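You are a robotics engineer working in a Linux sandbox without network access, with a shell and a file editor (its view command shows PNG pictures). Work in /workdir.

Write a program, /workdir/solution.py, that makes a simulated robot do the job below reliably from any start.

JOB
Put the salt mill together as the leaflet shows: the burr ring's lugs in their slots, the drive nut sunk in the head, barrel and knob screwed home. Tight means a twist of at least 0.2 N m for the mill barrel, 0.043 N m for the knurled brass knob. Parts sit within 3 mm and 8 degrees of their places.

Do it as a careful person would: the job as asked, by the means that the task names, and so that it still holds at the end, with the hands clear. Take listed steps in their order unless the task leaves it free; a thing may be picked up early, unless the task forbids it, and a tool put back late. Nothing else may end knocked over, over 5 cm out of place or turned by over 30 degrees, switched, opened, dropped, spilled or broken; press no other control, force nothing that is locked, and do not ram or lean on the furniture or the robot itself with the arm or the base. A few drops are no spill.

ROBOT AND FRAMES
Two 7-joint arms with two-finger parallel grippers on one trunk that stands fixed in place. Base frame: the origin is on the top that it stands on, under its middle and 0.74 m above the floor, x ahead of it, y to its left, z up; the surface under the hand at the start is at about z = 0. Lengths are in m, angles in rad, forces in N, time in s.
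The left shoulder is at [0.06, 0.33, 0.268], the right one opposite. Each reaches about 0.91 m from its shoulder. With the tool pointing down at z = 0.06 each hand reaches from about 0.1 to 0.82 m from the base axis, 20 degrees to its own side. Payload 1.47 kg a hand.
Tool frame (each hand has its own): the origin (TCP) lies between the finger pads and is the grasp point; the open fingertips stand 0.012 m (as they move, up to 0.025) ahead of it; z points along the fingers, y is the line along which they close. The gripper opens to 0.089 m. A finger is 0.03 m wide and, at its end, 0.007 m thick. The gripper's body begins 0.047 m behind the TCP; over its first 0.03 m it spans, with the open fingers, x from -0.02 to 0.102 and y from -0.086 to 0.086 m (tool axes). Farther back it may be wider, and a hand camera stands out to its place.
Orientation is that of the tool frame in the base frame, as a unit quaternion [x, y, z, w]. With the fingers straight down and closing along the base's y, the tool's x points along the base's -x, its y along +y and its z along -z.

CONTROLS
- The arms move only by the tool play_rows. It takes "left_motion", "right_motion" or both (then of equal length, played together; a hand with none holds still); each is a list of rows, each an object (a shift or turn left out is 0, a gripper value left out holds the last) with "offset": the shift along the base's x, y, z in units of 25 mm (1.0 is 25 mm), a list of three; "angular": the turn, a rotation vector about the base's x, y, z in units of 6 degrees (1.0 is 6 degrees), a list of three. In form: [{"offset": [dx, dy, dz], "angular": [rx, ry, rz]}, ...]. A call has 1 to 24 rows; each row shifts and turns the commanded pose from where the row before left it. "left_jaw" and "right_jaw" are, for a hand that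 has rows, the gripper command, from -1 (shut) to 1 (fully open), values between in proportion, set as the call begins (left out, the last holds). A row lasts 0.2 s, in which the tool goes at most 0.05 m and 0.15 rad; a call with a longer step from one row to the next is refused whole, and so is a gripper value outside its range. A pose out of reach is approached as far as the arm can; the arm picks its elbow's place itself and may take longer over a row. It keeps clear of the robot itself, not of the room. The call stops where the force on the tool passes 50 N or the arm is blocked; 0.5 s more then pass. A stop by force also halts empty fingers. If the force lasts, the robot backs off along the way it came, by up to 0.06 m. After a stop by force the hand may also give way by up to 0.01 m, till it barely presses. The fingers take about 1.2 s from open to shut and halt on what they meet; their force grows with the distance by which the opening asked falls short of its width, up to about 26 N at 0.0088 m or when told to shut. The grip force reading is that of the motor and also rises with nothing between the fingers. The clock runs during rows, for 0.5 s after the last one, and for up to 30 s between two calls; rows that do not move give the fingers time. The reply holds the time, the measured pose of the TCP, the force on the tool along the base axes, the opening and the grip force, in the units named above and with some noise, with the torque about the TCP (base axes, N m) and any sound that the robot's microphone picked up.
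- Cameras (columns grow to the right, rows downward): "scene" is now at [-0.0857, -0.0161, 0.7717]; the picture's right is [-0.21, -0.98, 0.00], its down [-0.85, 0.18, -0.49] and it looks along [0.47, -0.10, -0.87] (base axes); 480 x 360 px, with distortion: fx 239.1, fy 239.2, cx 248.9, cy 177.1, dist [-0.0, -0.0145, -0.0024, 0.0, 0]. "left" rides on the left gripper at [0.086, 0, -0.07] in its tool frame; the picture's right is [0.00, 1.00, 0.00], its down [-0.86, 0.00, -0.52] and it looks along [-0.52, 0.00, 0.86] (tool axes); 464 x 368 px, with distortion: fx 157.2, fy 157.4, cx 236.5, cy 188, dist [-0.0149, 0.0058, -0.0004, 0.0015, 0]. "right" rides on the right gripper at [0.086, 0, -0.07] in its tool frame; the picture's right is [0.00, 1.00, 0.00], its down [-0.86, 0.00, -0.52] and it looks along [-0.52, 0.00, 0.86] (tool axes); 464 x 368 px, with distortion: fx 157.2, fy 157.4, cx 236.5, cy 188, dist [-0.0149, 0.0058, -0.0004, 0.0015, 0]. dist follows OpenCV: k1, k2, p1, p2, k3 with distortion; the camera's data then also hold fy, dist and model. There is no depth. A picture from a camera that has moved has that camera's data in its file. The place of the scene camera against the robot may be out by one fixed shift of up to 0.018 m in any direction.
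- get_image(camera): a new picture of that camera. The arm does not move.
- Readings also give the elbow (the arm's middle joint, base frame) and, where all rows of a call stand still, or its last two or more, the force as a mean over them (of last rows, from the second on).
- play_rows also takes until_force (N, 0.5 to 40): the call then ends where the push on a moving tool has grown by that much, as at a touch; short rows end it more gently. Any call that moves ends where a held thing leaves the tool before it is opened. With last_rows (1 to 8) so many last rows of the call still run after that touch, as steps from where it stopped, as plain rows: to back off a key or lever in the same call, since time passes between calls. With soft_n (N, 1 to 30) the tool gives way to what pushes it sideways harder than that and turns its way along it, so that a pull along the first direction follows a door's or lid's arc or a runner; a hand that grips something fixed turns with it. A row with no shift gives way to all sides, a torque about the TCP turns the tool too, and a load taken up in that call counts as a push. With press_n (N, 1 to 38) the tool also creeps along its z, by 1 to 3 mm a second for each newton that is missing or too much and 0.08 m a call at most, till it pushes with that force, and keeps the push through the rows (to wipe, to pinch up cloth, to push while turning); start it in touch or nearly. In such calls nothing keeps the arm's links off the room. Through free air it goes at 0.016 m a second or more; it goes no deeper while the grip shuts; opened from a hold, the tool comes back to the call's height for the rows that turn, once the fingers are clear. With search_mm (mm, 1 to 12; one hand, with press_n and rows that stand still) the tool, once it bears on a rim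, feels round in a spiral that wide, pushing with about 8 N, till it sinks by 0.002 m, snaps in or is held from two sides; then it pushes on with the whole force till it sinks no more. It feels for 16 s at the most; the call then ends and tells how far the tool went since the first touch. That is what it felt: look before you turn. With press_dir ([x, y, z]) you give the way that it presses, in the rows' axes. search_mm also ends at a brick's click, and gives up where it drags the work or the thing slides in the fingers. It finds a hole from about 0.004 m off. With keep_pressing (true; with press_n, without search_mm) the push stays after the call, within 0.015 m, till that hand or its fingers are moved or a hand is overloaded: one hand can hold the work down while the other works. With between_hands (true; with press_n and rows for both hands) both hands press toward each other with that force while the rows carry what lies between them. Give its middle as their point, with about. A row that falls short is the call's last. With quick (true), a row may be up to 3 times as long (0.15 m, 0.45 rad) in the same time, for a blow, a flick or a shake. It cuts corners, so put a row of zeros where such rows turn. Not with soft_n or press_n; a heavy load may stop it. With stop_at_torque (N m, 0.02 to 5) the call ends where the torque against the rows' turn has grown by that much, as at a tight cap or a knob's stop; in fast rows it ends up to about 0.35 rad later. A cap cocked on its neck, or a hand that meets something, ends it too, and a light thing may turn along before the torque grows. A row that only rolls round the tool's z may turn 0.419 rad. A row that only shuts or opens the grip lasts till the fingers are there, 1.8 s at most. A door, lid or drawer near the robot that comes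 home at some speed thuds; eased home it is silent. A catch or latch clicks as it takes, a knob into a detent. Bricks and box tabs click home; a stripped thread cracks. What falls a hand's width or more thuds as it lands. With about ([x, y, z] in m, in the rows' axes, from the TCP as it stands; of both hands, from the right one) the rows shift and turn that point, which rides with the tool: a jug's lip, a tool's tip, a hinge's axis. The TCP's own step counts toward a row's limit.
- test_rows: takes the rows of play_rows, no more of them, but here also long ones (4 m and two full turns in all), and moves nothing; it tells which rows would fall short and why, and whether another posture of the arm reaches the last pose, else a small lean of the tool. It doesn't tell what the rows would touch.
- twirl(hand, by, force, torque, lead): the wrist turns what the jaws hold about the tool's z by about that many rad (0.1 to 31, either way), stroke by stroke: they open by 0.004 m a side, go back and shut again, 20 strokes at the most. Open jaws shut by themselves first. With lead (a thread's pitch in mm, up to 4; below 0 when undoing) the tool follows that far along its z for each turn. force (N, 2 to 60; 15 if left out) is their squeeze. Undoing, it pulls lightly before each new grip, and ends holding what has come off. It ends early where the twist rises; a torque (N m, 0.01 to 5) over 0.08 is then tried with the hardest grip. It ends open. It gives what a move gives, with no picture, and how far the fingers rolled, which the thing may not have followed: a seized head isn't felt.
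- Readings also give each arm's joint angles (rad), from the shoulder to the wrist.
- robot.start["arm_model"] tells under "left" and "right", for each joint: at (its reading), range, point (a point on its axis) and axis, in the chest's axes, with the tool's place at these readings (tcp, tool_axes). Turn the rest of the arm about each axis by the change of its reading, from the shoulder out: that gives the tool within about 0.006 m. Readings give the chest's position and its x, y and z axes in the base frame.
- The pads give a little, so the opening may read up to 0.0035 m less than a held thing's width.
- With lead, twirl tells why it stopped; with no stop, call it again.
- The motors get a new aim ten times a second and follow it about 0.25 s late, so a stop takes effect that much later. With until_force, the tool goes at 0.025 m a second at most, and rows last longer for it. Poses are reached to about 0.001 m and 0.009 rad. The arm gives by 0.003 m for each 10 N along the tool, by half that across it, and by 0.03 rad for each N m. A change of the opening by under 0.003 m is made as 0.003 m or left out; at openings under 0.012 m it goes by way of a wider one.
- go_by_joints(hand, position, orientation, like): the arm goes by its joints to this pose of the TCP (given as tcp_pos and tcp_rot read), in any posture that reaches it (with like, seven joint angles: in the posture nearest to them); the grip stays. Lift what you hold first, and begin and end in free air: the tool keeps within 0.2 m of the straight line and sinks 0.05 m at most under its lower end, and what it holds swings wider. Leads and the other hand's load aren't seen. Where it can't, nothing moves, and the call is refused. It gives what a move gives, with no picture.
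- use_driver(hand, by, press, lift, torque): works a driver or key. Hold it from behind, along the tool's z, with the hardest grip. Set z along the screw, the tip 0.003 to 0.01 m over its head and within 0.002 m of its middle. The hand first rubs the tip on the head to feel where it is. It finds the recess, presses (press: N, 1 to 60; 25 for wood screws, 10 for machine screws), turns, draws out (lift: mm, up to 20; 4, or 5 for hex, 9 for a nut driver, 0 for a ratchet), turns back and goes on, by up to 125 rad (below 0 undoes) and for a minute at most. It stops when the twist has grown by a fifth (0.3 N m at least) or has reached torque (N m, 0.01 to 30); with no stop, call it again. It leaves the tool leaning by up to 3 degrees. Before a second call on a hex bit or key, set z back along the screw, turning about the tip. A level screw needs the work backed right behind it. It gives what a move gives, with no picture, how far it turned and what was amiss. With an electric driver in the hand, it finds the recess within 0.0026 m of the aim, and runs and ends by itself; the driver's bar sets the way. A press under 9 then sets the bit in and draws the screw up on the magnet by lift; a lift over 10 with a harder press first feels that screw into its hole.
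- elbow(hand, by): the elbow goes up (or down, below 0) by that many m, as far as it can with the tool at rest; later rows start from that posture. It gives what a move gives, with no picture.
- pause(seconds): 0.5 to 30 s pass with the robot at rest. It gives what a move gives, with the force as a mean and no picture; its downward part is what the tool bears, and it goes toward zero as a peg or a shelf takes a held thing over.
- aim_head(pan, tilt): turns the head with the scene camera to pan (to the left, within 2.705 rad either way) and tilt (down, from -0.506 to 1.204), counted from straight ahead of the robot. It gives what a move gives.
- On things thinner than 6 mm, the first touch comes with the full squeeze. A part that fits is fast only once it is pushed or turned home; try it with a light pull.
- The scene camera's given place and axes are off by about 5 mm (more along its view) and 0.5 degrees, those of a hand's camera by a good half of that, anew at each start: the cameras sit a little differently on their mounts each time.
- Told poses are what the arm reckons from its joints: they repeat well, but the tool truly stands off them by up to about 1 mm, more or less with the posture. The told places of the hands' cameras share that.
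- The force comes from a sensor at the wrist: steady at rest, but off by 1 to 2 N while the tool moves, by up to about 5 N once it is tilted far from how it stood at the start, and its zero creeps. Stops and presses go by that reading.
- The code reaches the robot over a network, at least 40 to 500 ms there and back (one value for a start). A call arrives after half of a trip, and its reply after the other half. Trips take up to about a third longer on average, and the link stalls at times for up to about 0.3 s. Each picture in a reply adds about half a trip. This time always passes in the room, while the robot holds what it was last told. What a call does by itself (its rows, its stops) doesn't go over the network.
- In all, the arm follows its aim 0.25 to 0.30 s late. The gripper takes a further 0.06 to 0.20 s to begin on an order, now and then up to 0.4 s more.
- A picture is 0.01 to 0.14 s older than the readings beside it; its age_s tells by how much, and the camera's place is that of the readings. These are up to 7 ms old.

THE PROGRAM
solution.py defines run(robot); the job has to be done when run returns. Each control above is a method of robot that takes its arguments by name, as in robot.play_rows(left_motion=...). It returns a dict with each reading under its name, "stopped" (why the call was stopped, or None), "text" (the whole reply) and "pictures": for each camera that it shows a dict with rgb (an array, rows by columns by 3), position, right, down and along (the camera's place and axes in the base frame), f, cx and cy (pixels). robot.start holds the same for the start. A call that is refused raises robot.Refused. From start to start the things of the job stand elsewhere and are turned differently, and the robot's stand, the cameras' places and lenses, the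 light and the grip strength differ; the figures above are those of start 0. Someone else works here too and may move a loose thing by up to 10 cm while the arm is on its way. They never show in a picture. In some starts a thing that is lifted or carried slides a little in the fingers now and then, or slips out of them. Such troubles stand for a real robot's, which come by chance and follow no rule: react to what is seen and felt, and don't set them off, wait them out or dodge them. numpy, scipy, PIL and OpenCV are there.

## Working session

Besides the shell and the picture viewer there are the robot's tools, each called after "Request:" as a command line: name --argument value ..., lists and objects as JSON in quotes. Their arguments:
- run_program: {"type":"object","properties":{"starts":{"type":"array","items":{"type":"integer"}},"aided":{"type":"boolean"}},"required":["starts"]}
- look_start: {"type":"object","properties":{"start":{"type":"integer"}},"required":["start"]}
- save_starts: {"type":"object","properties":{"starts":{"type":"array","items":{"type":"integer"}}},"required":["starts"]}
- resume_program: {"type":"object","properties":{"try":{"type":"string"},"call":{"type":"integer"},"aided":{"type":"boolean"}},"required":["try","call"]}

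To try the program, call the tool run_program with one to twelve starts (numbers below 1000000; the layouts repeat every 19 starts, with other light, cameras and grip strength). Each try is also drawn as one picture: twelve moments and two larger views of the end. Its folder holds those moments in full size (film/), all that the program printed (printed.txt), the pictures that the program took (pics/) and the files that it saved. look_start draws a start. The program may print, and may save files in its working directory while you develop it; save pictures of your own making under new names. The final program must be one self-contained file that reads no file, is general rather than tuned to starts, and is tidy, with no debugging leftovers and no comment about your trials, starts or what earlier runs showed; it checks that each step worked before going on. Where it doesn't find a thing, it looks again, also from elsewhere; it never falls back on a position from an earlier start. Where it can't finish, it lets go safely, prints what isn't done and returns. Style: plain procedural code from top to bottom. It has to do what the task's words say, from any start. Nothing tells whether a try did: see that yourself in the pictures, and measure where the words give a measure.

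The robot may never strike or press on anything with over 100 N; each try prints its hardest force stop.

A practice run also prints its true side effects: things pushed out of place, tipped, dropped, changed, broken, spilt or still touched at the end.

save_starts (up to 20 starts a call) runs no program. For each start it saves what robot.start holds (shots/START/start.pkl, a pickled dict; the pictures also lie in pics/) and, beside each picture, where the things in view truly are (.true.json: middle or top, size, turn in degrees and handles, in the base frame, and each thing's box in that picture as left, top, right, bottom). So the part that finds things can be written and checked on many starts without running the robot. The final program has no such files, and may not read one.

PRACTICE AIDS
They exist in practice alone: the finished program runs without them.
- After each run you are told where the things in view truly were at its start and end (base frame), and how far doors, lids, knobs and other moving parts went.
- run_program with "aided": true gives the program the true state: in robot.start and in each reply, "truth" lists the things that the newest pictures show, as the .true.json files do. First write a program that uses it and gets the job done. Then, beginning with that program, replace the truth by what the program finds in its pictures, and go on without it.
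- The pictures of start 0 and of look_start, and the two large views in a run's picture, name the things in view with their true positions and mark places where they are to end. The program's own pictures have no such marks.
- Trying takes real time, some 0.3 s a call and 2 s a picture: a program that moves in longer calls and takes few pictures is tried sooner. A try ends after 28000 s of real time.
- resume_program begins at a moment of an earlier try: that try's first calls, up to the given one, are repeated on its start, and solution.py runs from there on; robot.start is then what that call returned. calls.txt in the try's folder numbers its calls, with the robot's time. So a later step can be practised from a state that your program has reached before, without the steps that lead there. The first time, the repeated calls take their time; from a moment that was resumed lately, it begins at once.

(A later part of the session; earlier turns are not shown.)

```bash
    put_down(hand, free_spots(name, BUILD_SPOT, 0.09))
    if hand == 'left':
        park('left')


def ring_yaws(tilt):
    """The tool's yaws for gripping the ring from which its lugs can be brought to the foot's slots."""
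    spot, slots = S['at']['mill']
    offset = heading(S['at']['ring'][1][:, 0]) - heading(slots[:, 0])
    options = [(spot + 0.034 * UP - tool(yaw, tilt) @ [0.008, 0, 0.024], tool(yaw, tilt), 0) for yaw in range(0, 360, 15)]
    usable = ranked('right', options, 0.05, ['mill'])
    return [yaw_of(R) + offset + a for merit, _, R, _ in usable if merit > usable[0][0] - 1.5 for a in (0, 180)]


def pick_up(name):
    """Gets a part into the right hand, held the way its step needs: leaning where the spindle has to pass the palm."""
    for _ in range(3):
        measure(name)
        tilts = (38,) if name in ('spring', 'ring') else (0, 20, 35) if name == 'foot' else (0,)
        usable = usable_grasps('right', name, tilts, ring_yaws(38) if name == 'ring' else None)
        if usable:
            return take('right', name, usable)
        if name == 'spindle':
            measure('barrel')
        fetch('barrel' if name == 'spindle' else name)
    raise RuntimeError('the %s cannot be gripped' % name)


# ---------------------------------------------------------------- the steps

BUILD_SPOT = (0.30, -0.06)


def above_seat():
    return load()[0][2] - SEAT[S['held']['right'][0]]


def feel_down(step=0.002):
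    """Lowers the part in the hand till it meets something, and tells how far it is above its seat."""
    move_by(-(above_seat() + 0.003) * UP, step=step, until_force=3)
    return above_seat()


def press(newtons):
    """Pushes down with this force and gives way to the side."""
    for _ in range(4):
        way = (force() - S['unloaded'] - newtons * UP) * [0.4, 0.4, 0.5] * MM
        if norm(way) < MM:
            break
        move_by(way * min(1, 0.008 / norm(way)), step=0.003)


def thread_on(name, slack):
    """Brings the part in the hand over the mill and lowers it to within slack of its seat, feeling round if it sticks."""
    spot, slots = S['at']['mill']
    yaws = range(0, 360, 15)
    if name == 'ring':
        yaws = yaw_of(pose()[1]) + heading(slots[:, 0]) - heading(load()[1][:, 0]) + np.array([0, 180])
    if name == 'nut':
        yaws = heading(spot - S['arm']['right']['point'][0]) + np.array([220, 240])
    top = max(post[3] for post in posts('mill'))
    usable = ranked('right', settings('right', spot + SEAT[name] * UP, yaws), opening() + 0.014, ['mill'])
    approach('right', usable, lambda R: (top + 0.015 - SEAT[name]) * UP)
    dbg('over', take_view())
    S['unloaded'] = force()
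    centre = S['aim']['right'][0]
    tries = [about_z(a) @ [r, 0, 0] for r, n in ((0, 1), (0.0013, 6), (0.0026, 10)) for a in np.arange(n) * 360 / n]
    lowest, left = feel_down(), list(tries)
    while lowest > slack:
        if not left:
            raise RuntimeError('the %s sticks %.0f mm above its seat' % (name, lowest / MM))
        move_to(at_height(centre + left.pop(0), S['aim']['right'][0][2] + 0.003), step=0.003)
        height = feel_down()
        if height < lowest - 0.002:
            left = list(tries)
        lowest = min(lowest, height)


def regrip(width, rise=0.0):
    """Opens, turns the wrist back for a new clockwise stroke, and shuts again."""
    held, S['held']['right'] = S['held']['right'], None
    set_jaws(width + 0.011)
    twist(-np.degrees(joints()[6] + 2.7), 22, -rise)
    S['unloaded'] = force()
    set_jaws(0)
    if abs(opening() - width) > 0.004:
        raise RuntimeError('the grip on the %s failed' % held[0])
    S['held']['right'] = held


def torque():
    return np.mean([call('pause', seconds=0.5)['right_moment'][2] for _ in range(4)])


def set_foot():
    measure('foot')
    here, best = S['at']['foot'][0], free_spots('foot', BUILD_SPOT, 0.09)
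    stay, go = spot_merits(np.array([here, best[0]]), 'foot', BUILD_SPOT, 0.09)
    if stay < go - 0.01 or norm(best - here).min() > 0.01:
        pick_up('foot')
        put_down('right', free_spots('foot', BUILD_SPOT, 0.09))
    S['at']['mill'] = S['at'].pop('foot')


def seat_ring():
    """Turns the ring to and fro on the foot's collar till its lugs sink into the slots."""
    for angle in (8, -16, 24, -32, 44, -56):
        if above_seat() < 0.004:
            return
        move_by(-0.0015 * UP)
        twist(angle, 2, centre=load()[0])
        feel_down()
    raise RuntimeError("the ring's lugs do not find their slots")


def screw_barrel():
    """Screws the barrel home. It is pressed down meanwhile, so that the foot grips the table."""
    for _ in range(7):
        regrip(GRIP['barrel'][0], 0.0015)
        idle = S['now']['right_moment'][2]
        press(9)
        if twist(270, 10, 0.0015, stop_at_torque=0.12):
            press(20)
            twist(30, 2)
            reached = torque() - idle
            dbg('torque', reached, above_seat())
            press(0)
            if reached > 0.25 and above_seat() < 0.001:
                return
        press(0)
    raise RuntimeError('the barrel does not get tight')


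def sink_nut():
    """Turns the nut under a light push till it drops onto the spindle's square and then into the head."""
    for _ in range(10):
        if above_seat() < 0.002:
            return
        if joints()[6] > 1.8:
            twist(-200, 10)
        press(4)
        twist(50, 3)
        feel_down()
    raise RuntimeError('the nut does not sink into the head')


def screw_knob():
    """Runs the knob down till the head turns with it, then tightens it while the left hand holds the head."""
    width = GRIP['knob'][0]
    for _ in range(10):
        regrip(width)
        twist(300, 20, 0.001)
        S['aim']['right'] = at_height(S['aim']['right'][0], pose()[0][2]), S['aim']['right'][1]
    if above_seat() > 0.002:
        raise RuntimeError('the knob does not run down its thread')
    p = S['aim']['right'][0]
    held = S['held']['right']
    twist(-150, 22) if False else None
    let_go()
    park('right')
    spot = S['at']['mill'][0] + 0.124 * UP
    set_jaws(0.085, 'left')
    options = [(spot - 0.008 * tool(yaw, tilt)[:, 2], tool(yaw, tilt), -abs(tilt - 75) / 10) for yaw in range(0, 360, 10) for tilt in (65, 75)]
    hold, R = approach('left', ranked('left', options, 0.085, ['mill']), lambda R: -0.03 * R[:, 2] + 0.07 * UP)
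    move_to(hold, 'left', 0.02)
    set_jaws(0, 'left')
    measure_mill()
    R = S['aim']['right'][1]
    p = at_height(S['at']['mill'][0], p[2])
    travel('right', p + 0.04 * UP, R, inverse('right', p, R))
    move_to(p, step=0.005, until_force=4)
    twist(-40, 22)
    idle = torque()
    set_jaws(0)
    S['held']['right'] = held
    for _ in range(40):
        twist(3, 2)
        reached = torque() - idle
        dbg('torque', reached, S['now'].get('heard'))
        if reached > KNOB_TORQUE:
            break
    let_go()
    park('right')
    set_jaws(0.085, 'left')
    move_by(0.08 * UP, 'left')
    park('left')


KNOB_TORQUE = 0.075


def assemble(name):
    if name == 'foot':
        return set_foot()
    pick_up(name)
    thread_on(name, {'ring': 0.018, 'barrel': 0.007, 'nut': 0.013, 'knob': 0.008}.get(name, 0.0022))
    if name == 'knob':
        return screw_knob()
    if name == 'ring':
        seat_ring()
    if name == 'barrel':
        screw_barrel()
    if name == 'nut':
        sink_nut()
    let_go()


def run(robot):
    S.update(robot=robot, now=robot.start, at={}, done=[], held=dict.fromkeys(HANDS), mount={hand: np.zeros(6) for hand in HANDS},
             arm={hand: {key: np.array(value, float) for key, value in robot.start['arm_model'][hand].items()} for hand in HANDS})
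    S['aim'] = {hand: pose(hand) for hand in HANDS}
    park('left')
    survey()
    for name in PROFILE:
        for _ in range(3):
            try:
                assemble(name)
                break
            except RuntimeError as trouble:
                print('%s: %s' % (name, trouble))
                dbg('trouble', str(trouble), take_view())
                if any(S['held'].values()) or name not in S['at']:
                    return
                move_by(0.03 * UP)
                park('left')
        else:
            return
        S['done'].append(name)
        measure_mill()
    park('right')
    print('done')
E
cat > dev/debug.py <<'E'

# ================= development only
import pickle,time,traceback
np.set_printoptions(precision=2,suppress=True,linewidth=250,legacy='1.25')
LOG=open('log.txt','w'); D={'n':0,'T':{}}
def log(*a): print(*a,file=LOG,flush=True)
_call=call
def call(control,**a):
    import sys
    f=sys._getframe(1); st=[]
    while f and f.f_code.co_name!='run': st.append(f.f_code.co_name); f=f.f_back
    st=[x for x in st[::-1] if x not in('assemble','follow','move_to','take_view','<listcomp>')]
    try: r=_call(control,**a)
    except Exception as e: log('REFUSED',control,'/'.join(st),e); raise
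    D['n']+=1
    for t in r.get('truth') or []:
        if t['name'] not in('ball knob','pin rest'): D['T'][t['name'].split()[-1]]=t
    h=a.get('hand') or ('left' if 'left_motion' in a else 'right')
    if control=='get_image':
        keep={k:S.get(k) for k in('at','done','held','mount','wood')}
        pickle.dump({**S['now'],**r,'S':keep,'T':dict(D['T'])},open('%04d_%d_%s.pkl'%(D['n'],len(S['done']),st[-2] if st[-1:]==['look_down'] else st[-1] if st else 'x'),'wb'))
    elif control=='test_rows':
        if 'every row' not in r['text']: log(' ',D['n'],'test',r['text'][:200].replace('\n',' '))
    elif control!='pause':
        p,R=pose(h); x=[l[:140] for l in r['text'].split('\n') if not l.startswith(('left_','right_','time','chest','head pan','right joints','left joints','truth','stops so'))]
        x=['TOUCH' if 'as much as was asked' in l else l for l in x]
        log(' ',D['n'],'t%.0f'%r['time'],h[0],'/'.join(st[-3:]),np.round(p*1000,1),'y%.0f t%.0f'%(yaw_of(R),np.degrees(np.arctan2(-R[2,0],-R[2,2]))),'F',*r[h+'_wrist_force'],'Mz',r[h+'_moment'][2],'w%.1f'%(opening(h)*1000),'q3 %.1f q7 %.1f'%tuple(joints(h)[[2,6]]),'up%.1f'%(above_seat()*1000) if S['held']['right'] else '',*x)
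    return r
def tru(n):
    t=D['T'].get(n); return t and (np.array(t['centre'][:2])*1000,t['yaw'],t['tilt'],round(t['foot_top_z'][0]*1000))
def dbg(k,*a):
    if k=='cand':
        if a[0] not in('spindle','spring'): log('  cand',a[0],a[1][:2]*1000,'%.2f'%a[2],np.array(a[3]))
    elif k=='mill':
        n=S['done'][-1]; f,s=fit(a[3],n,at_height(a[1],SEAT[n]),np.eye(3),.003)
        log('MILL',a[0],a[1]*1000,'%.2f'%a[2],'true',tru(a[0]),'|',n,f[:2]*1000,'%.2f'%s,tru(n),'spindle',tru('spindle'),'slots %.0f'%heading(S['at']['mill'][1][:,0]))
    elif k=='pre': log('PRE',a[0],middle_of(a[0])*1000,'yaw %.0f'%heading(S['at'][a[0]][1][:,0 if S['at'][a[0]][1][2,2]>.7 else 2]),'true',tru(a[0]),'oblique',a[1]@pose()[1]*1000,'%.2f'%a[2])
    elif k=='held':
        b,A=load(a[0]); n=S['held'][a[0]][0]; f,s=fit(a[1],n,b,A,.003); log('HELD',n,(f-b)@pose(a[0])[1]*1000,'%.2f'%s)
    elif k=='over':
        b,A=load(); n=S['held']['right'][0]; f,s=fit(a[0],n,b,A,.003); m=[p for p in S['done'] if p in('foot','barrel','head')][-1]; c=S['at']['mill'][0]+SEAT[m]*UP; g,t=fit(a[0],m,c,np.eye(3),.003)
        log('OVER',n,b*1000,(f-b)@pose()[1]*1000,'%.2f'%s,'true',tru(n),'mill',(g-c)@pose()[1]*1000,'%.2f'%t)
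    elif k=='trouble': log('TROUBLE',a[0],{n:tru(n) for n in PROFILE})
    else: log(k.upper(),*a)
E
cat > dev/build.sh <<'E'
#!/bin/sh
cd /workdir; cat src/a_head.py src/p_parts.py src/b_robot.py src/c_vision.py src/d_find.py src/e_plan.py src/f_steps.py > dev/main.py; cat dev/main.py dev/debug.py $1 > solution.py
E
chmod +x dev/build.sh; dev/build.sh
sed -i "s/'d_find')/'d_find','e_plan','f_steps')/" dev/off.py; echo "def dbg(*a): pass" >> dev/off.py
cat > dev/plan_test.py <<'E'
exec(open('/workdir/dev/off.py').read())
st=pickle.load(open('/workdir/shots/0/start.pkl','rb'))
for s in map(int,sys.argv[1:]):
    S.update(at={},done=[],held=dict.fromkeys(HANDS),arm={h:{k:np.array(v,float) for k,v in st['arm_model'][h].items()} for h in HANDS})
    V=views_of(s); overview=lambda *a:V; t=time.time(); survey()
    print(s,'%.0fs'%(time.time()-t),{n:(round(norm((middle_of(n)-truth(s,n))[:2])*1000) if n in S['at'] else None) for n in PROFILE if n not in S['at'] or norm((middle_of(n)-truth(s,n))[:2])>.002},end=' ')
    if s%19==2: S['at']['spring']=(truth(s,'spring')+about_z(18)@[-.012,0,.0057],lying(18))
    for n in ('ring','nut'): S['at'][n]=S['at'][n][0],about_z(TR[s%19][n]['yaw'])
    spot=free_spots('foot',BUILD_SPOT,.09)[0]; print('spot',spot[:2],'room %.0f'%(room(np.r_[spot,0][None],['foot'])[0]*1000),end=': ')
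    for n in PROFILE:
        tilts=(38,) if n in('spring','ring') else (0,20,35) if n=='foot' else (0,)
        u=usable_grasps('right',n,tilts,ring_yaws(38) if n=='ring' else None)
        if not u: print(n,'FETCH',len(usable_grasps('right',n,(0,20,35))),len(usable_grasps('left',n,(0,20,35))),end=' | '); del S['at'][n]
        else:
            m,p,R,q=u[0]; b,A=S['at'].pop(n); S['held']['right']=n,(b-p)@R,R.T@A
            w=ranked('right',settings('right',spot+SEAT[n]*UP),GRIP[n][0]+.014,['mill']); S['held']['right']=None
            if m<-.8 or not w or w[0][0]<-.8: print(n,'%.1f(%d) t%.0f'%(m,len(u),np.degrees(np.arctan2(-R[2,0],-R[2,2]))),'-> %.1f(%d)'%(w[0][0],len(w)) if w else 'NOPLACE',end=' | ')
        S['at']['mill']=spot,np.eye(3); S['done'].append(n)
    o=[(spot+.124*UP-0.008*tool(y,t)[:,2],tool(y,t),-abs(t-75)/10) for y in range(0,360,10) for t in (65,75)]
    u=ranked('left',o,.085,['mill']); print('hold',len(u),u and ('%.1f y%.0f'%(u[0][0],yaw_of(u[0][2])),u[0][3]),'%.0fs'%(time.time()-t))
E
export OMP_NUM_THREADS=1; python3 dev/plan_test.py 0 20 21 22 23 24 > /tmp/a.txt 2>&1 & python3 dev/plan_test.py 25 26 27 28 29 35 > /tmp/b.txt 2>&1; wait; cat /tmp/a.txt /tmp/b.txt
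```

```text
0 11s {} spot [0.19 0.03] room 93: spindle -1.2(6) t-38 -> -0.0(20) | spring -1.2(9) t38 -> -0.0(18) | ring -1.7(10) t38 -> -0.0(18) | barrel FETCH 26 40 | hold 48 ('-0.0 y110', array([ 1.19,  0.8 ,  0.  ,  1.5 , -0.04,  2.15, -0.03])) 15s
20 10s {'spring': 2} spot [0.19 0.06] room 90: foot -1.7(18) t20 -> -0.0(23) | spindle -1.0(6) t-38 -> -0.0(18) | spring -2.2(14) t38 -> -0.0(19) | head -1.0(23) t-0 -> -0.0(23) | hold 42 ('-0.0 y120', array([1.09, 0.71, 0.  , 1.66, 0.04, 2.08, 0.03])) 13s
21 10s {'spring': 344} spot [0.2  0.04] room 102: spindle FETCH 0 0 | spring FETCH 0 0 | head -0.9(23) t-0 -> -0.0(23) | knob -0.8(23) t-0 -> -0.0(23) | hold 45 ('-0.0 y120', array([1.09, 0.78, 0.  , 1.53, 0.04, 2.13, 0.03])) 12s
22 9s {} spot [ 0.32 -0.03] room 86: spindle -4.7(6) t-28 -> -0.0(17) | head FETCH 16 32 | nut -0.8(5) t-0 -> -0.0(23) | knob -1.3(23) t-0 -> -0.0(23) | hold 49 ('-0.1 y90', array([ 1.2 ,  1.15,  0.  ,  0.88, -0.5 ,  2.34, -0.46])) 13s
23 9s {} spot [0.27 0.15] room 91: spindle -1.0(6) t-38 -> -0.1(15) | hold 51 ('-0.0 y140', array([0.7 , 0.65, 0.  , 1.77, 0.01, 2.03, 0.  ])) 12s
24 10s {} spot [ 0.2  -0.04] room 93: spindle -1.1(6) t-38 -> -0.0(18) | nut -1.1(4) t-0 -> -0.0(23) | hold 55 ('-0.0 y110', array([ 1.21,  1.09,  0.  ,  0.98, -0.01,  2.38, -0.01])) 13s
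25 11s {} spot [0.2 0. ] room 116: spindle FETCH 0 0 | spring -1.5(12) t38 -> -0.0(16) | knob -3.7(2) t-0 -> -0.0(24) | hold 56 ('-0.0 y110', array([ 1.19,  0.91,  0.  ,  1.3 , -0.03,  2.24, -0.03])) 14s
26 10s {} spot [ 0.19 -0.03] room 112: foot -1.0(58) t-0 -> -0.1(23) | spindle -1.0(6) t-38 -> -0.0(18) | barrel FETCH 25 0 | band FETCH 18 53 | bush FETCH 20 38 | knob -0.9(23) t-0 -> -0.0(23) | hold 54 ('-0.0 y110', array([1.22, 1.02, 0.  , 1.11, 0.  , 2.33, 0.  ])) 15s
27 9s {} spot [0.18 0.07] room 99: spindle -1.1(6) t-38 -> -0.0(18) | barrel -0.9(23) t-0 -> -0.0(23) | band -0.8(23) t-0 -> -0.0(23) | bush FETCH 25 61 | knob FETCH 20 37 | hold 41 ('-0.0 y110', array([ 1.18,  0.67,  0.  ,  1.73, -0.05,  2.05, -0.03])) 13s
28 10s {} spot [ 0.2  -0.02] room 96: foot -0.8(18) t-0 -> -0.0(23) | spindle -4.2(3) t15 -> -1.3(13) | spring -0.9(5) t38 -> -0.0(19) | knob -1.0(23) t-0 -> -0.0(23) | hold 54 ('-0.0 y110', array([ 1.2 ,  0.99,  0.  ,  1.16, -0.02,  2.3 , -0.02])) 13s
29 9s {'spring': 3} spot [0.25 0.16] room 100: spindle -1.9(6) t15 -> -0.4(10) | spring -2.6(3) t38 -> -0.0(19) | band FETCH 28 47 | hold 49 ('-0.0 y140', array([0.71, 0.59, 0.  , 1.88, 0.02, 1.98, 0.01])) 13s
35 9s {} spot [ 0.26 -0.04] room 92: foot -1.0(52) t-0 -> -0.0(23) | spindle -1.0(6) t-38 -> -0.0(21) | bush FETCH 24 55 | knob -0.9(23) t-0 -> -0.0(23) | hold 57 ('-0.0 y100', array([ 1.22,  1.19,  0.  ,  0.79, -0.27,  2.44, -0.26])) 13s
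```

```bash
cd /workdir && ls && wc -l src/*.py dev/*.py && cat dev/build.sh && cat src/a_head.py src/p_parts.py
```

```text
dev
pics
runs
shots
solution.py
src
start0
    60 src/a_head.py
   110 src/b_robot.py
   146 src/c_vision.py
   113 src/d_find.py
   136 src/e_plan.py
   423 src/f_steps.py
    35 src/p_parts.py
    47 dev/base0.py
    83 dev/base1.py
    36 dev/cam.py
     9 dev/data.py
    44 dev/debug.py
    33 dev/kin.py
    17 dev/layouts.py
    16 dev/leaf.py
  1023 dev/main.py
    18 dev/off.py
    20 dev/plan_test.py
     8 dev/sheet.py
    29 dev/survey_run.py
    14 dev/v1.py
     8 dev/v2.py
     4 dev/v3.py
    15 dev/v4.py
  2447 total
#!/bin/sh
cd /workdir; cat src/a_head.py src/p_parts.py src/b_robot.py src/c_vision.py src/d_find.py src/e_plan.py src/f_steps.py > dev/main.py; cat dev/main.py dev/debug.py $1 > solution.py
"""Assembles the salt mill in the leaflet's order.

The right hand finds the parts with its camera, sets the foot on a free spot and builds on it.
The left hand fetches what the right one cannot reach and holds the head while the knob is tightened.
Lengths are in m and angles in degrees unless said otherwise; joint angles are in rad.
"""
import cv2
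import numpy as np
from scipy import ndimage, optimize
from scipy.spatial.transform import Rotation

MM = 0.001
UP = np.array([0.0, 0.0, 1.0])
HANDS = ('left', 'right')
S = {}  # all that is known about the robot and the table


# ---------------------------------------------------------------- geometry

def turned(vector):
    """The rotation matrix of a rotation vector in rad."""
    return cv2.Rodrigues(np.asarray(vector, float))[0]


def turn_of(R):
    return Rotation.from_matrix(R).as_rotvec()


def about_z(angle):
    return turned(UP * np.radians(angle))


def tool(yaw, tilt=0.0):
    """Tool axes: fingers down, leaning by tilt toward the camera's side, then turned by yaw."""
    return about_z(yaw) @ np.diag([-1.0, 1.0, -1.0]) @ turned([0, -np.radians(tilt), 0])


def yaw_of(R):
    return np.degrees(np.arctan2(-R[0, 1], R[1, 1]))


def heading(v):
    return np.degrees(np.arctan2(v[1], v[0]))


def wrapped(angle, period=360):
    return (angle + period / 2) % period - period / 2


def at_height(p, z):
    return np.array([p[0], p[1], z])


def norm(v):
    return np.linalg.norm(v, axis=-1)


def finger_end(width):
    """How far the fingers end ahead of the TCP at this opening."""
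    return np.sqrt(0.055 ** 2 - (width / 2 - 0.009) ** 2) - 0.030


# ---------------------------------------------------------------- the parts, in the leaflet's order

# Half cross-sections as (radius, height) in mm.
PROFILE = {name: np.array(points) * MM for name, points in {
    'foot': [(0, 0), (29, 0), (29, 18), (20.5, 18), (20.5, 30), (16.6, 30), (16.6, 14), (10.7, 14), (10.7, 4), (0, 4)],
    'spindle': [(0, 0), (9.8, 0), (9.8, 9), (5.5, 24), (2.6, 24), (2.6, 161), (1.5, 163), (0, 163)],
    'spring': [(4.2, 0), (5.7, 0), (5.7, 24), (4.2, 24)],
    'ring': [(10.5, 0), (16, 0), (16, 28), (6.5, 28), (6.5, 14)],
    'barrel': [(21, 0), (28, 0), (28, 12), (24.5, 35), (24.3, 62), (26.3, 80), (26, 85), (21, 85), (21, 97),
               (14.2, 97), (14.2, 30)],
    'band': [(21.5, 0), (26.5, 0), (26.5, 8), (21.5, 8)],
    'bush': [(4, 0), (14, 0), (14, 8), (17.5, 8), (17.5, 18), (4, 18)],
    'head': [(21.5, 0), (26.5, 0), (28.2, 8), (28, 18), (24.5, 28), (18.5, 37), (10.7, 37), (10.7, 31), (4, 31),
             (4, 14), (21.5, 14)],
    'nut': [(3, 0), (10, 0), (10, 14), (3, 14)],
    'knob': [(0, 0), (9, 0), (10.3, 5), (10.3, 12), (9, 16), (6, 20), (0, 20)],
}.items()}
RADIUS = {name: points[:, 0].max() for name, points in PROFILE.items()}
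HEIGHT = {name: points[:, 1].max() for name, points in PROFILE.items()}

# Height of each part's underside in the finished mill.
SEAT = {'foot': 0.0, 'spindle': 0.004, 'spring': 0.028, 'ring': 0.014, 'barrel': 0.018, 'band': 0.103,
        'bush': 0.107, 'head': 0.111, 'nut': 0.142, 'knob': 0.156}

# Width where a part is gripped, and the height of the fingers' ends on it.
GRIP = {'foot': (0.058, 0.004), 'spindle': (0.005, 0.100), 'spring': (0.0115, 0.011), 'ring': (0.032, 0.0195),
        'barrel': (0.042, 0.087), 'band': (0.053, 0.002), 'bush': (0.035, 0.0095), 'head': (0.056, 0.004),
        'nut': (0.019, 0.0075), 'knob': (0.0206, 0.004)}

# Straight edges that show how a part is turned: the angle after which they repeat, and their ends in mm.
MARKS = {'foot': (180, [((15.8, 5, 30), (19.9, 5, 30)), ((19.9, 5, 30), (19.9, 5, 19))]),
         'ring': (180, [((17, 3.5, 11), (20.5, 3.5, 11)), ((20.5, 3.5, 11), (20.5, 0, 11))]),
         'nut': (60, [((9.5, 0, 14), (9.5, 5.3, 14))])}
```

```bash
cd /workdir && cat src/b_robot.py src/c_vision.py
```

```text
# ---------------------------------------------------------------- the arms

def call(control, **arguments):
    reply = getattr(S['robot'], control)(**arguments)
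    if 'right_tcp_pos' in reply:
        S['now'] = reply
    return reply


def pose(hand='right'):
    return np.array(S['now'][hand + '_tcp_pos']), Rotation.from_quat(S['now'][hand + '_tcp_rot']).as_matrix()


def joints(hand='right'):
    return np.array(S['now'][hand + '_joint angles'])


def forward(hand, q):
    """The TCP, the tool axes, and each joint's point and axis for these joint angles."""
    arm = S['arm'][hand]
    R, shift, points, axes = np.eye(3), np.array(S['now']['chest position']), [], []
    for point, axis, change in zip(arm['point'], arm['axis'], q - arm['at']):
        points.append(R @ point + shift)
        axes.append(R @ axis)
        R = R @ turned(axis * change)
        shift = points[-1] - R @ point
    return R @ arm['tcp'] + shift, R @ arm['tool_axes'].T, np.array(points), np.array(axes)


def inverse(hand, p, R, near=None):
    """Joint angles for a pose, with the elbow upright and some room to the limits; None if there are none."""
    arm = S['arm'][hand]
    side = np.sign(arm['axis'][0][2])
    bearing = heading(p - 0.2 * R[:, 2] - arm['point'][0])
    q = near
    if q is None:
        q = np.radians([side * bearing, 0, 0, 115, 0, 70, side * wrapped(bearing - yaw_of(R) + 180)])
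    for _ in range(30):
        tcp, axes, points, pins = forward(hand, q)
        error = np.r_[p - tcp, 0.2 * turn_of(R @ axes.T)]
        if norm(error) < 0.3 * MM:
            return q
        J = np.c_[np.cross(pins, tcp - points), 0.2 * pins].T * [1, 1, 0, 1, 1, 1, 1]
        step = J.T @ np.linalg.solve(J @ J.T + 1e-4 * np.eye(6), error)
        q = np.clip(q + step / max(1, abs(step).max() / 0.4), arm['range'][:, 0] + 0.03, arm['range'][:, 1] - 0.03)
    return None


def rows_through(poses):
    return [{'offset': list((b[0] - a[0]) / 0.025), 'angular': list(np.degrees(turn_of(b[1] @ a[1].T)) / 6)}
            for a, b in zip(poses, poses[1:])]


def follow(path, hand='right', **stops):
    """Moves through a list of poses. True if one of the asked-for stops ended it; any other stop is an error."""
    for first in range(0, len(path), 24):
        poses = [S['aim'][hand]] + path[first:first + 24]
        reply = call('play_rows', **{hand + '_motion': rows_through(poses)}, **stops)
        why = reply['stopped'] or ('a pose is out of reach' if 'out of reach' in reply['text'] else '')
        S['aim'][hand] = pose(hand) if why else poses[-1]
        if "row's line" in why:
            start, way = poses[0][0], poses[-1][0] - poses[0][0]
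            S['aim'][hand] = start + way * ((pose(hand)[0] - start) @ way) / (way @ way), poses[-1][1]
        if 'asked' in why:
            return True
        if why:
            raise RuntimeError(why)
    return False


def straight(start, goal, step=0.045):
    way, turn = goal[0] - start[0], turn_of(goal[1] @ start[1].T)
    count = int(max(norm(way) / step, norm(turn) / 0.14)) + 1
    return [(start[0] + way * k / count, turned(turn * k / count) @ start[1]) for k in range(1, count + 1)]


def move_to(p, hand='right', step=0.045, **stops):
    return follow(straight(S['aim'][hand], (p, S['aim'][hand][1]), step), hand, **stops)


def move_by(way, hand='right', step=0.02, **stops):
    return move_to(S['aim'][hand][0] + way, hand, step, **stops)


def twist(angle, step, sink=0.0, centre=None, **stops):
    """Turns the right hand clockwise, seen from above, about an upright axis, sinking as it goes."""
    p, R = S['aim']['right']
    centre = p if centre is None else centre
    shares = np.linspace(0, 1, int(abs(angle) / step) + 2)[1:]
    return follow([(centre + about_z(-angle * k) @ (p - centre) - sink * k * UP, about_z(-angle * k) @ R)
                   for k in shares], **stops)


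def set_jaws(width, hand='right'):
    call('play_rows', **{hand + '_motion': [{}], hand + '_jaw': float(np.clip(width / 0.0445 - 1, -1, 1))})


def opening(hand='right'):
    return S['now'][hand + '_width']


def force(hand='right'):
    return np.array(S['now'][hand + '_wrist_force'])


def tested(path, hand):
    """What the robot says about its reach along a path."""
    return call('test_rows', **{hand + '_motion': rows_through([S['aim'][hand]] + path)})['text']


# ---------------------------------------------------------------- pictures

CAMERA = np.array([0.086, 0.0, -0.07])


def take_view(hand='right'):
    call('pause', seconds=0.5)
    return view_of(call('get_image', camera=hand)['pictures'][hand], hand)


def view_of(picture, hand):
    """A hand camera's picture with its colour measures, its edges and the pixels that the gripper leaves free."""
    tcp, R = pose(hand)
    view = dict(picture, hand=hand, position=tcp + R @ CAMERA)
    rgb = picture['rgb'].astype(np.float32)
    r, g, b = np.moveaxis(np.log(cv2.GaussianBlur(rgb, (0, 0), 0.7) + 8), 2, 0)
    colour = np.dstack([g, r - b, r - g - 0.4 * (r - b)])
    gap = opening(hand) / 2
    end = finger_end(2 * gap)
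    free = np.ones(r.shape, np.float32)
    free[int(project(view, tcp + R @ [0.026, 0, -0.042])[1]):] = 0
    for side in (-1, 1):
        for shape in ([(-1, 3), (11, 3), (-1, -45), (18, -45)], [(-1, -35), (26, -35), (50, -60), (0, -62)]):
            corners = [(x, side * (gap + y * MM), end + z * MM) for y, z in shape for x in (-0.018, 0.018)]
            cv2.fillConvexPoly(free, cv2.convexHull(project(view, tcp + corners @ R.T).astype(np.int32)), 0)
    view.update(colour=colour, free=free)
    sharp = cv2.GaussianBlur(rgb @ np.float32([[0.33, 1, 1], [0.33, 0, -1.3], [0.33, -1.3, 0]]) / 130, (0, 0), 0.7)
    view['slope'] = [cv2.Scharr(sharp, -1, 1 - k, k, scale=1 / 32) for k in (0, 1)]
    return view


def camera(view):
    """The camera's place and axes, corrected by what is known about its mount."""
    axes, mount = np.c_[view['right'], view['down'], view['along']], S['mount'][view['hand']]
    return view['position'] + axes @ mount[:3], axes @ turned(mount[3:])


def project(view, points):
    eye, axes = camera(view)
    local = (points - eye) @ axes
    x, y = (np.clip(local[..., k] / np.maximum(local[..., 2], MM), -2.5, 2.5) for k in (0, 1))
    k1, k2, p1, p2, k3 = view['dist']
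    rr = x * x + y * y
    gain = 1 + rr * (k1 + rr * (k2 + rr * k3))
    return np.stack([view['cx'] + view['f'] * (x * gain + 2 * p1 * x * y + p2 * (rr + 2 * x * x)),
                     view['cy'] + view['fy'] * (y * gain + 2 * p2 * x * y + p1 * (rr + 2 * y * y))], -1)


def sample(image, pixels, how=cv2.INTER_LINEAR):
    """The image at a two-dimensional array of pixel positions; zero outside it."""
    return cv2.remap(image, pixels.astype(np.float32), None, how)


def outline(name, base, axes, eye):
    """Points on the edges of a part that can be seen from the eye, with the edges' directions there."""
    profile = PROFILE[name]
    eye = (eye - base) @ axes
    run = np.roll(profile, -1, 0) - profile
    normal = run[:, ::-1] * [1, -1] / norm(run)[:, None]
    points, tangents = [], []
    for i, (r, z) in enumerate(profile):
        a = np.linspace(0, 2 * np.pi, int(r / (0.3 * MM)), endpoint=False)
        rim = np.c_[np.cos(a), np.sin(a), 0 * a]
        before, after = (n[0] * (rim @ eye - r) + n[1] * (eye[2] - z) > 0 for n in normal[[i - 1, i]])
        if normal[i - 1] @ run[i] < 0:
            rim = rim[(before | after) if normal[i - 1] @ normal[i] < 0.4 else (before != after)]
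            points.append(r * rim + z * UP)
            tangents.append(np.cross(UP, rim))
        reach = r * normal[i, 0] - normal[i, 1] * (eye[2] - z)
        if abs(reach) < normal[i, 0] * norm(eye[:2]):
            along = profile[i] + np.arange(MM, norm(run[i]), 2 * MM)[:, None] * run[i] / norm(run[i])
            for side in (-1, 1):
                a = np.arctan2(eye[1], eye[0]) + side * np.arccos(reach / normal[i, 0] / norm(eye[:2]))
                plane = np.array([[np.cos(a), np.sin(a), 0], UP])
                points.append(along @ plane)
                tangents.append(np.tile(run[i] @ plane / norm(run[i]), (len(along), 1)))
    points, tangents = np.vstack(points), np.vstack(tangents)
    solid = cv2.fillPoly(np.zeros((700, 130), np.uint8), [np.round(profile * 4000).astype(np.int32) + [0, 2]], 1)
    rays = points[:, None] + ((eye - points) / norm(eye - points)[:, None])[:, None] * np.arange(1, 90)[:, None] * MM
    cells = np.dstack([norm(rays[..., :2]), rays[..., 2]]) * 4000 + [0, 2]
    seen = ~sample(cv2.erode(solid, None), cells, cv2.INTER_NEAREST).any(1)
    return base + points[seen] @ axes.T, tangents[seen] @ axes.T


def edge_support(view, points, tangents, shifts):
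    """For each shift of an outline, how well edges in the picture follow it, from 0 to 1."""
    along = project(view, points + MM * tangents) - project(view, points)
    pixels = project(view, points + shifts[:, None])
    weight = norm(along) * sample(view['free'], project(view, points)[None])[0]
    along /= norm(along)[:, None]
    gx, gy = (sample(slope, pixels, cv2.INTER_CUBIC) for slope in view['slope'])
    across = norm(gx * along[:, 1:] - gy * along[:, :1])
    strength = np.maximum(across - norm(gx * along[:, :1] + gy * along[:, 1:]), 0)
    return strength / (strength + 0.08) @ weight / (weight.sum() + 5)


def fit(view, name, base, axes, reach, ways=((1, 0, 0), (0, 1, 0))):
    """Shifts a part along two directions till its outline lies on the picture's edges."""
    while reach > 0.3 * MM:
        steps = np.linspace(-reach, reach, 15)
        shifts = np.dstack(np.meshgrid(steps, steps)).reshape(-1, 2) @ np.array(ways, float)
        support = edge_support(view, *outline(name, base, axes, camera(view)[0]), shifts)
        base = base + shifts[support.argmax()]
        reach /= 4
    return base, support.max()


def fit_turn(views, name, base):
    """How an upright part is turned, by its slots, lugs or flats."""
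    period, edges = MARKS[name]
    edges = np.array([np.array(edge) * [MM, side * MM, MM] @ about_z(a).T
                      for edge in edges for side in (-1, 1) for a in range(0, 360, period)])
    runs = edges[:, 1] - edges[:, 0]
    points = np.vstack([edges[:, 0] + k * runs for k in np.linspace(0.1, 0.9, 5)])
    tangents = np.tile(runs / norm(runs)[:, None], (5, 1))
    return max((about_z(a) for a in range(period)),
               key=lambda R: sum(edge_support(v, base + points @ R.T, tangents @ R.T, np.zeros((1, 3))) for v in views))


def in_view(view, middle, size):
    box = middle + size * np.vstack([np.eye(3), -np.eye(3)])
    return sample(view['free'], project(view, box)[None]).min() > 0.5


def calibrate(views, places, reach):
    """Finds the camera's true seat on its mount: the one with which all views agree on where the parts stand."""
    hand, names, sightings = views[0]['hand'], list(places), []
    for view in views:
        for k, name in enumerate(names):
            middle = places[name] + HEIGHT[name] / 2 * UP
            if in_view(view, middle, max(RADIUS[name], HEIGHT[name] / 2)) and norm((middle - view['position'])[:2]) < 0.25:
                base, support = fit(view, name, places[name], np.eye(3), reach)
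                z = outline(name, base, np.eye(3), view['position'])[0][:, 2].mean()
                sightings.append((view, k, z, project(view, base + z * UP)))

    def misfit(x):
        S['mount'][hand] = x[:6]
        errors = [project(view, np.r_[x[6 + 2 * k:8 + 2 * k], z]) - pixel for view, k, z, pixel in sightings]
        return np.r_[np.ravel(errors), x[:3] / 0.01, x[3:6] / 0.015]

    first = np.r_[S['mount'][hand], np.ravel([places[name][:2] for name in names])]
    best = optimize.least_squares(misfit, first, loss='cauchy', f_scale=0.7, x_scale=MM)
    S['mount'][hand] = best.x[:6]
    return {name: np.r_[best.x[6 + 2 * k:8 + 2 * k], 0] for k, name in enumerate(names)}
```

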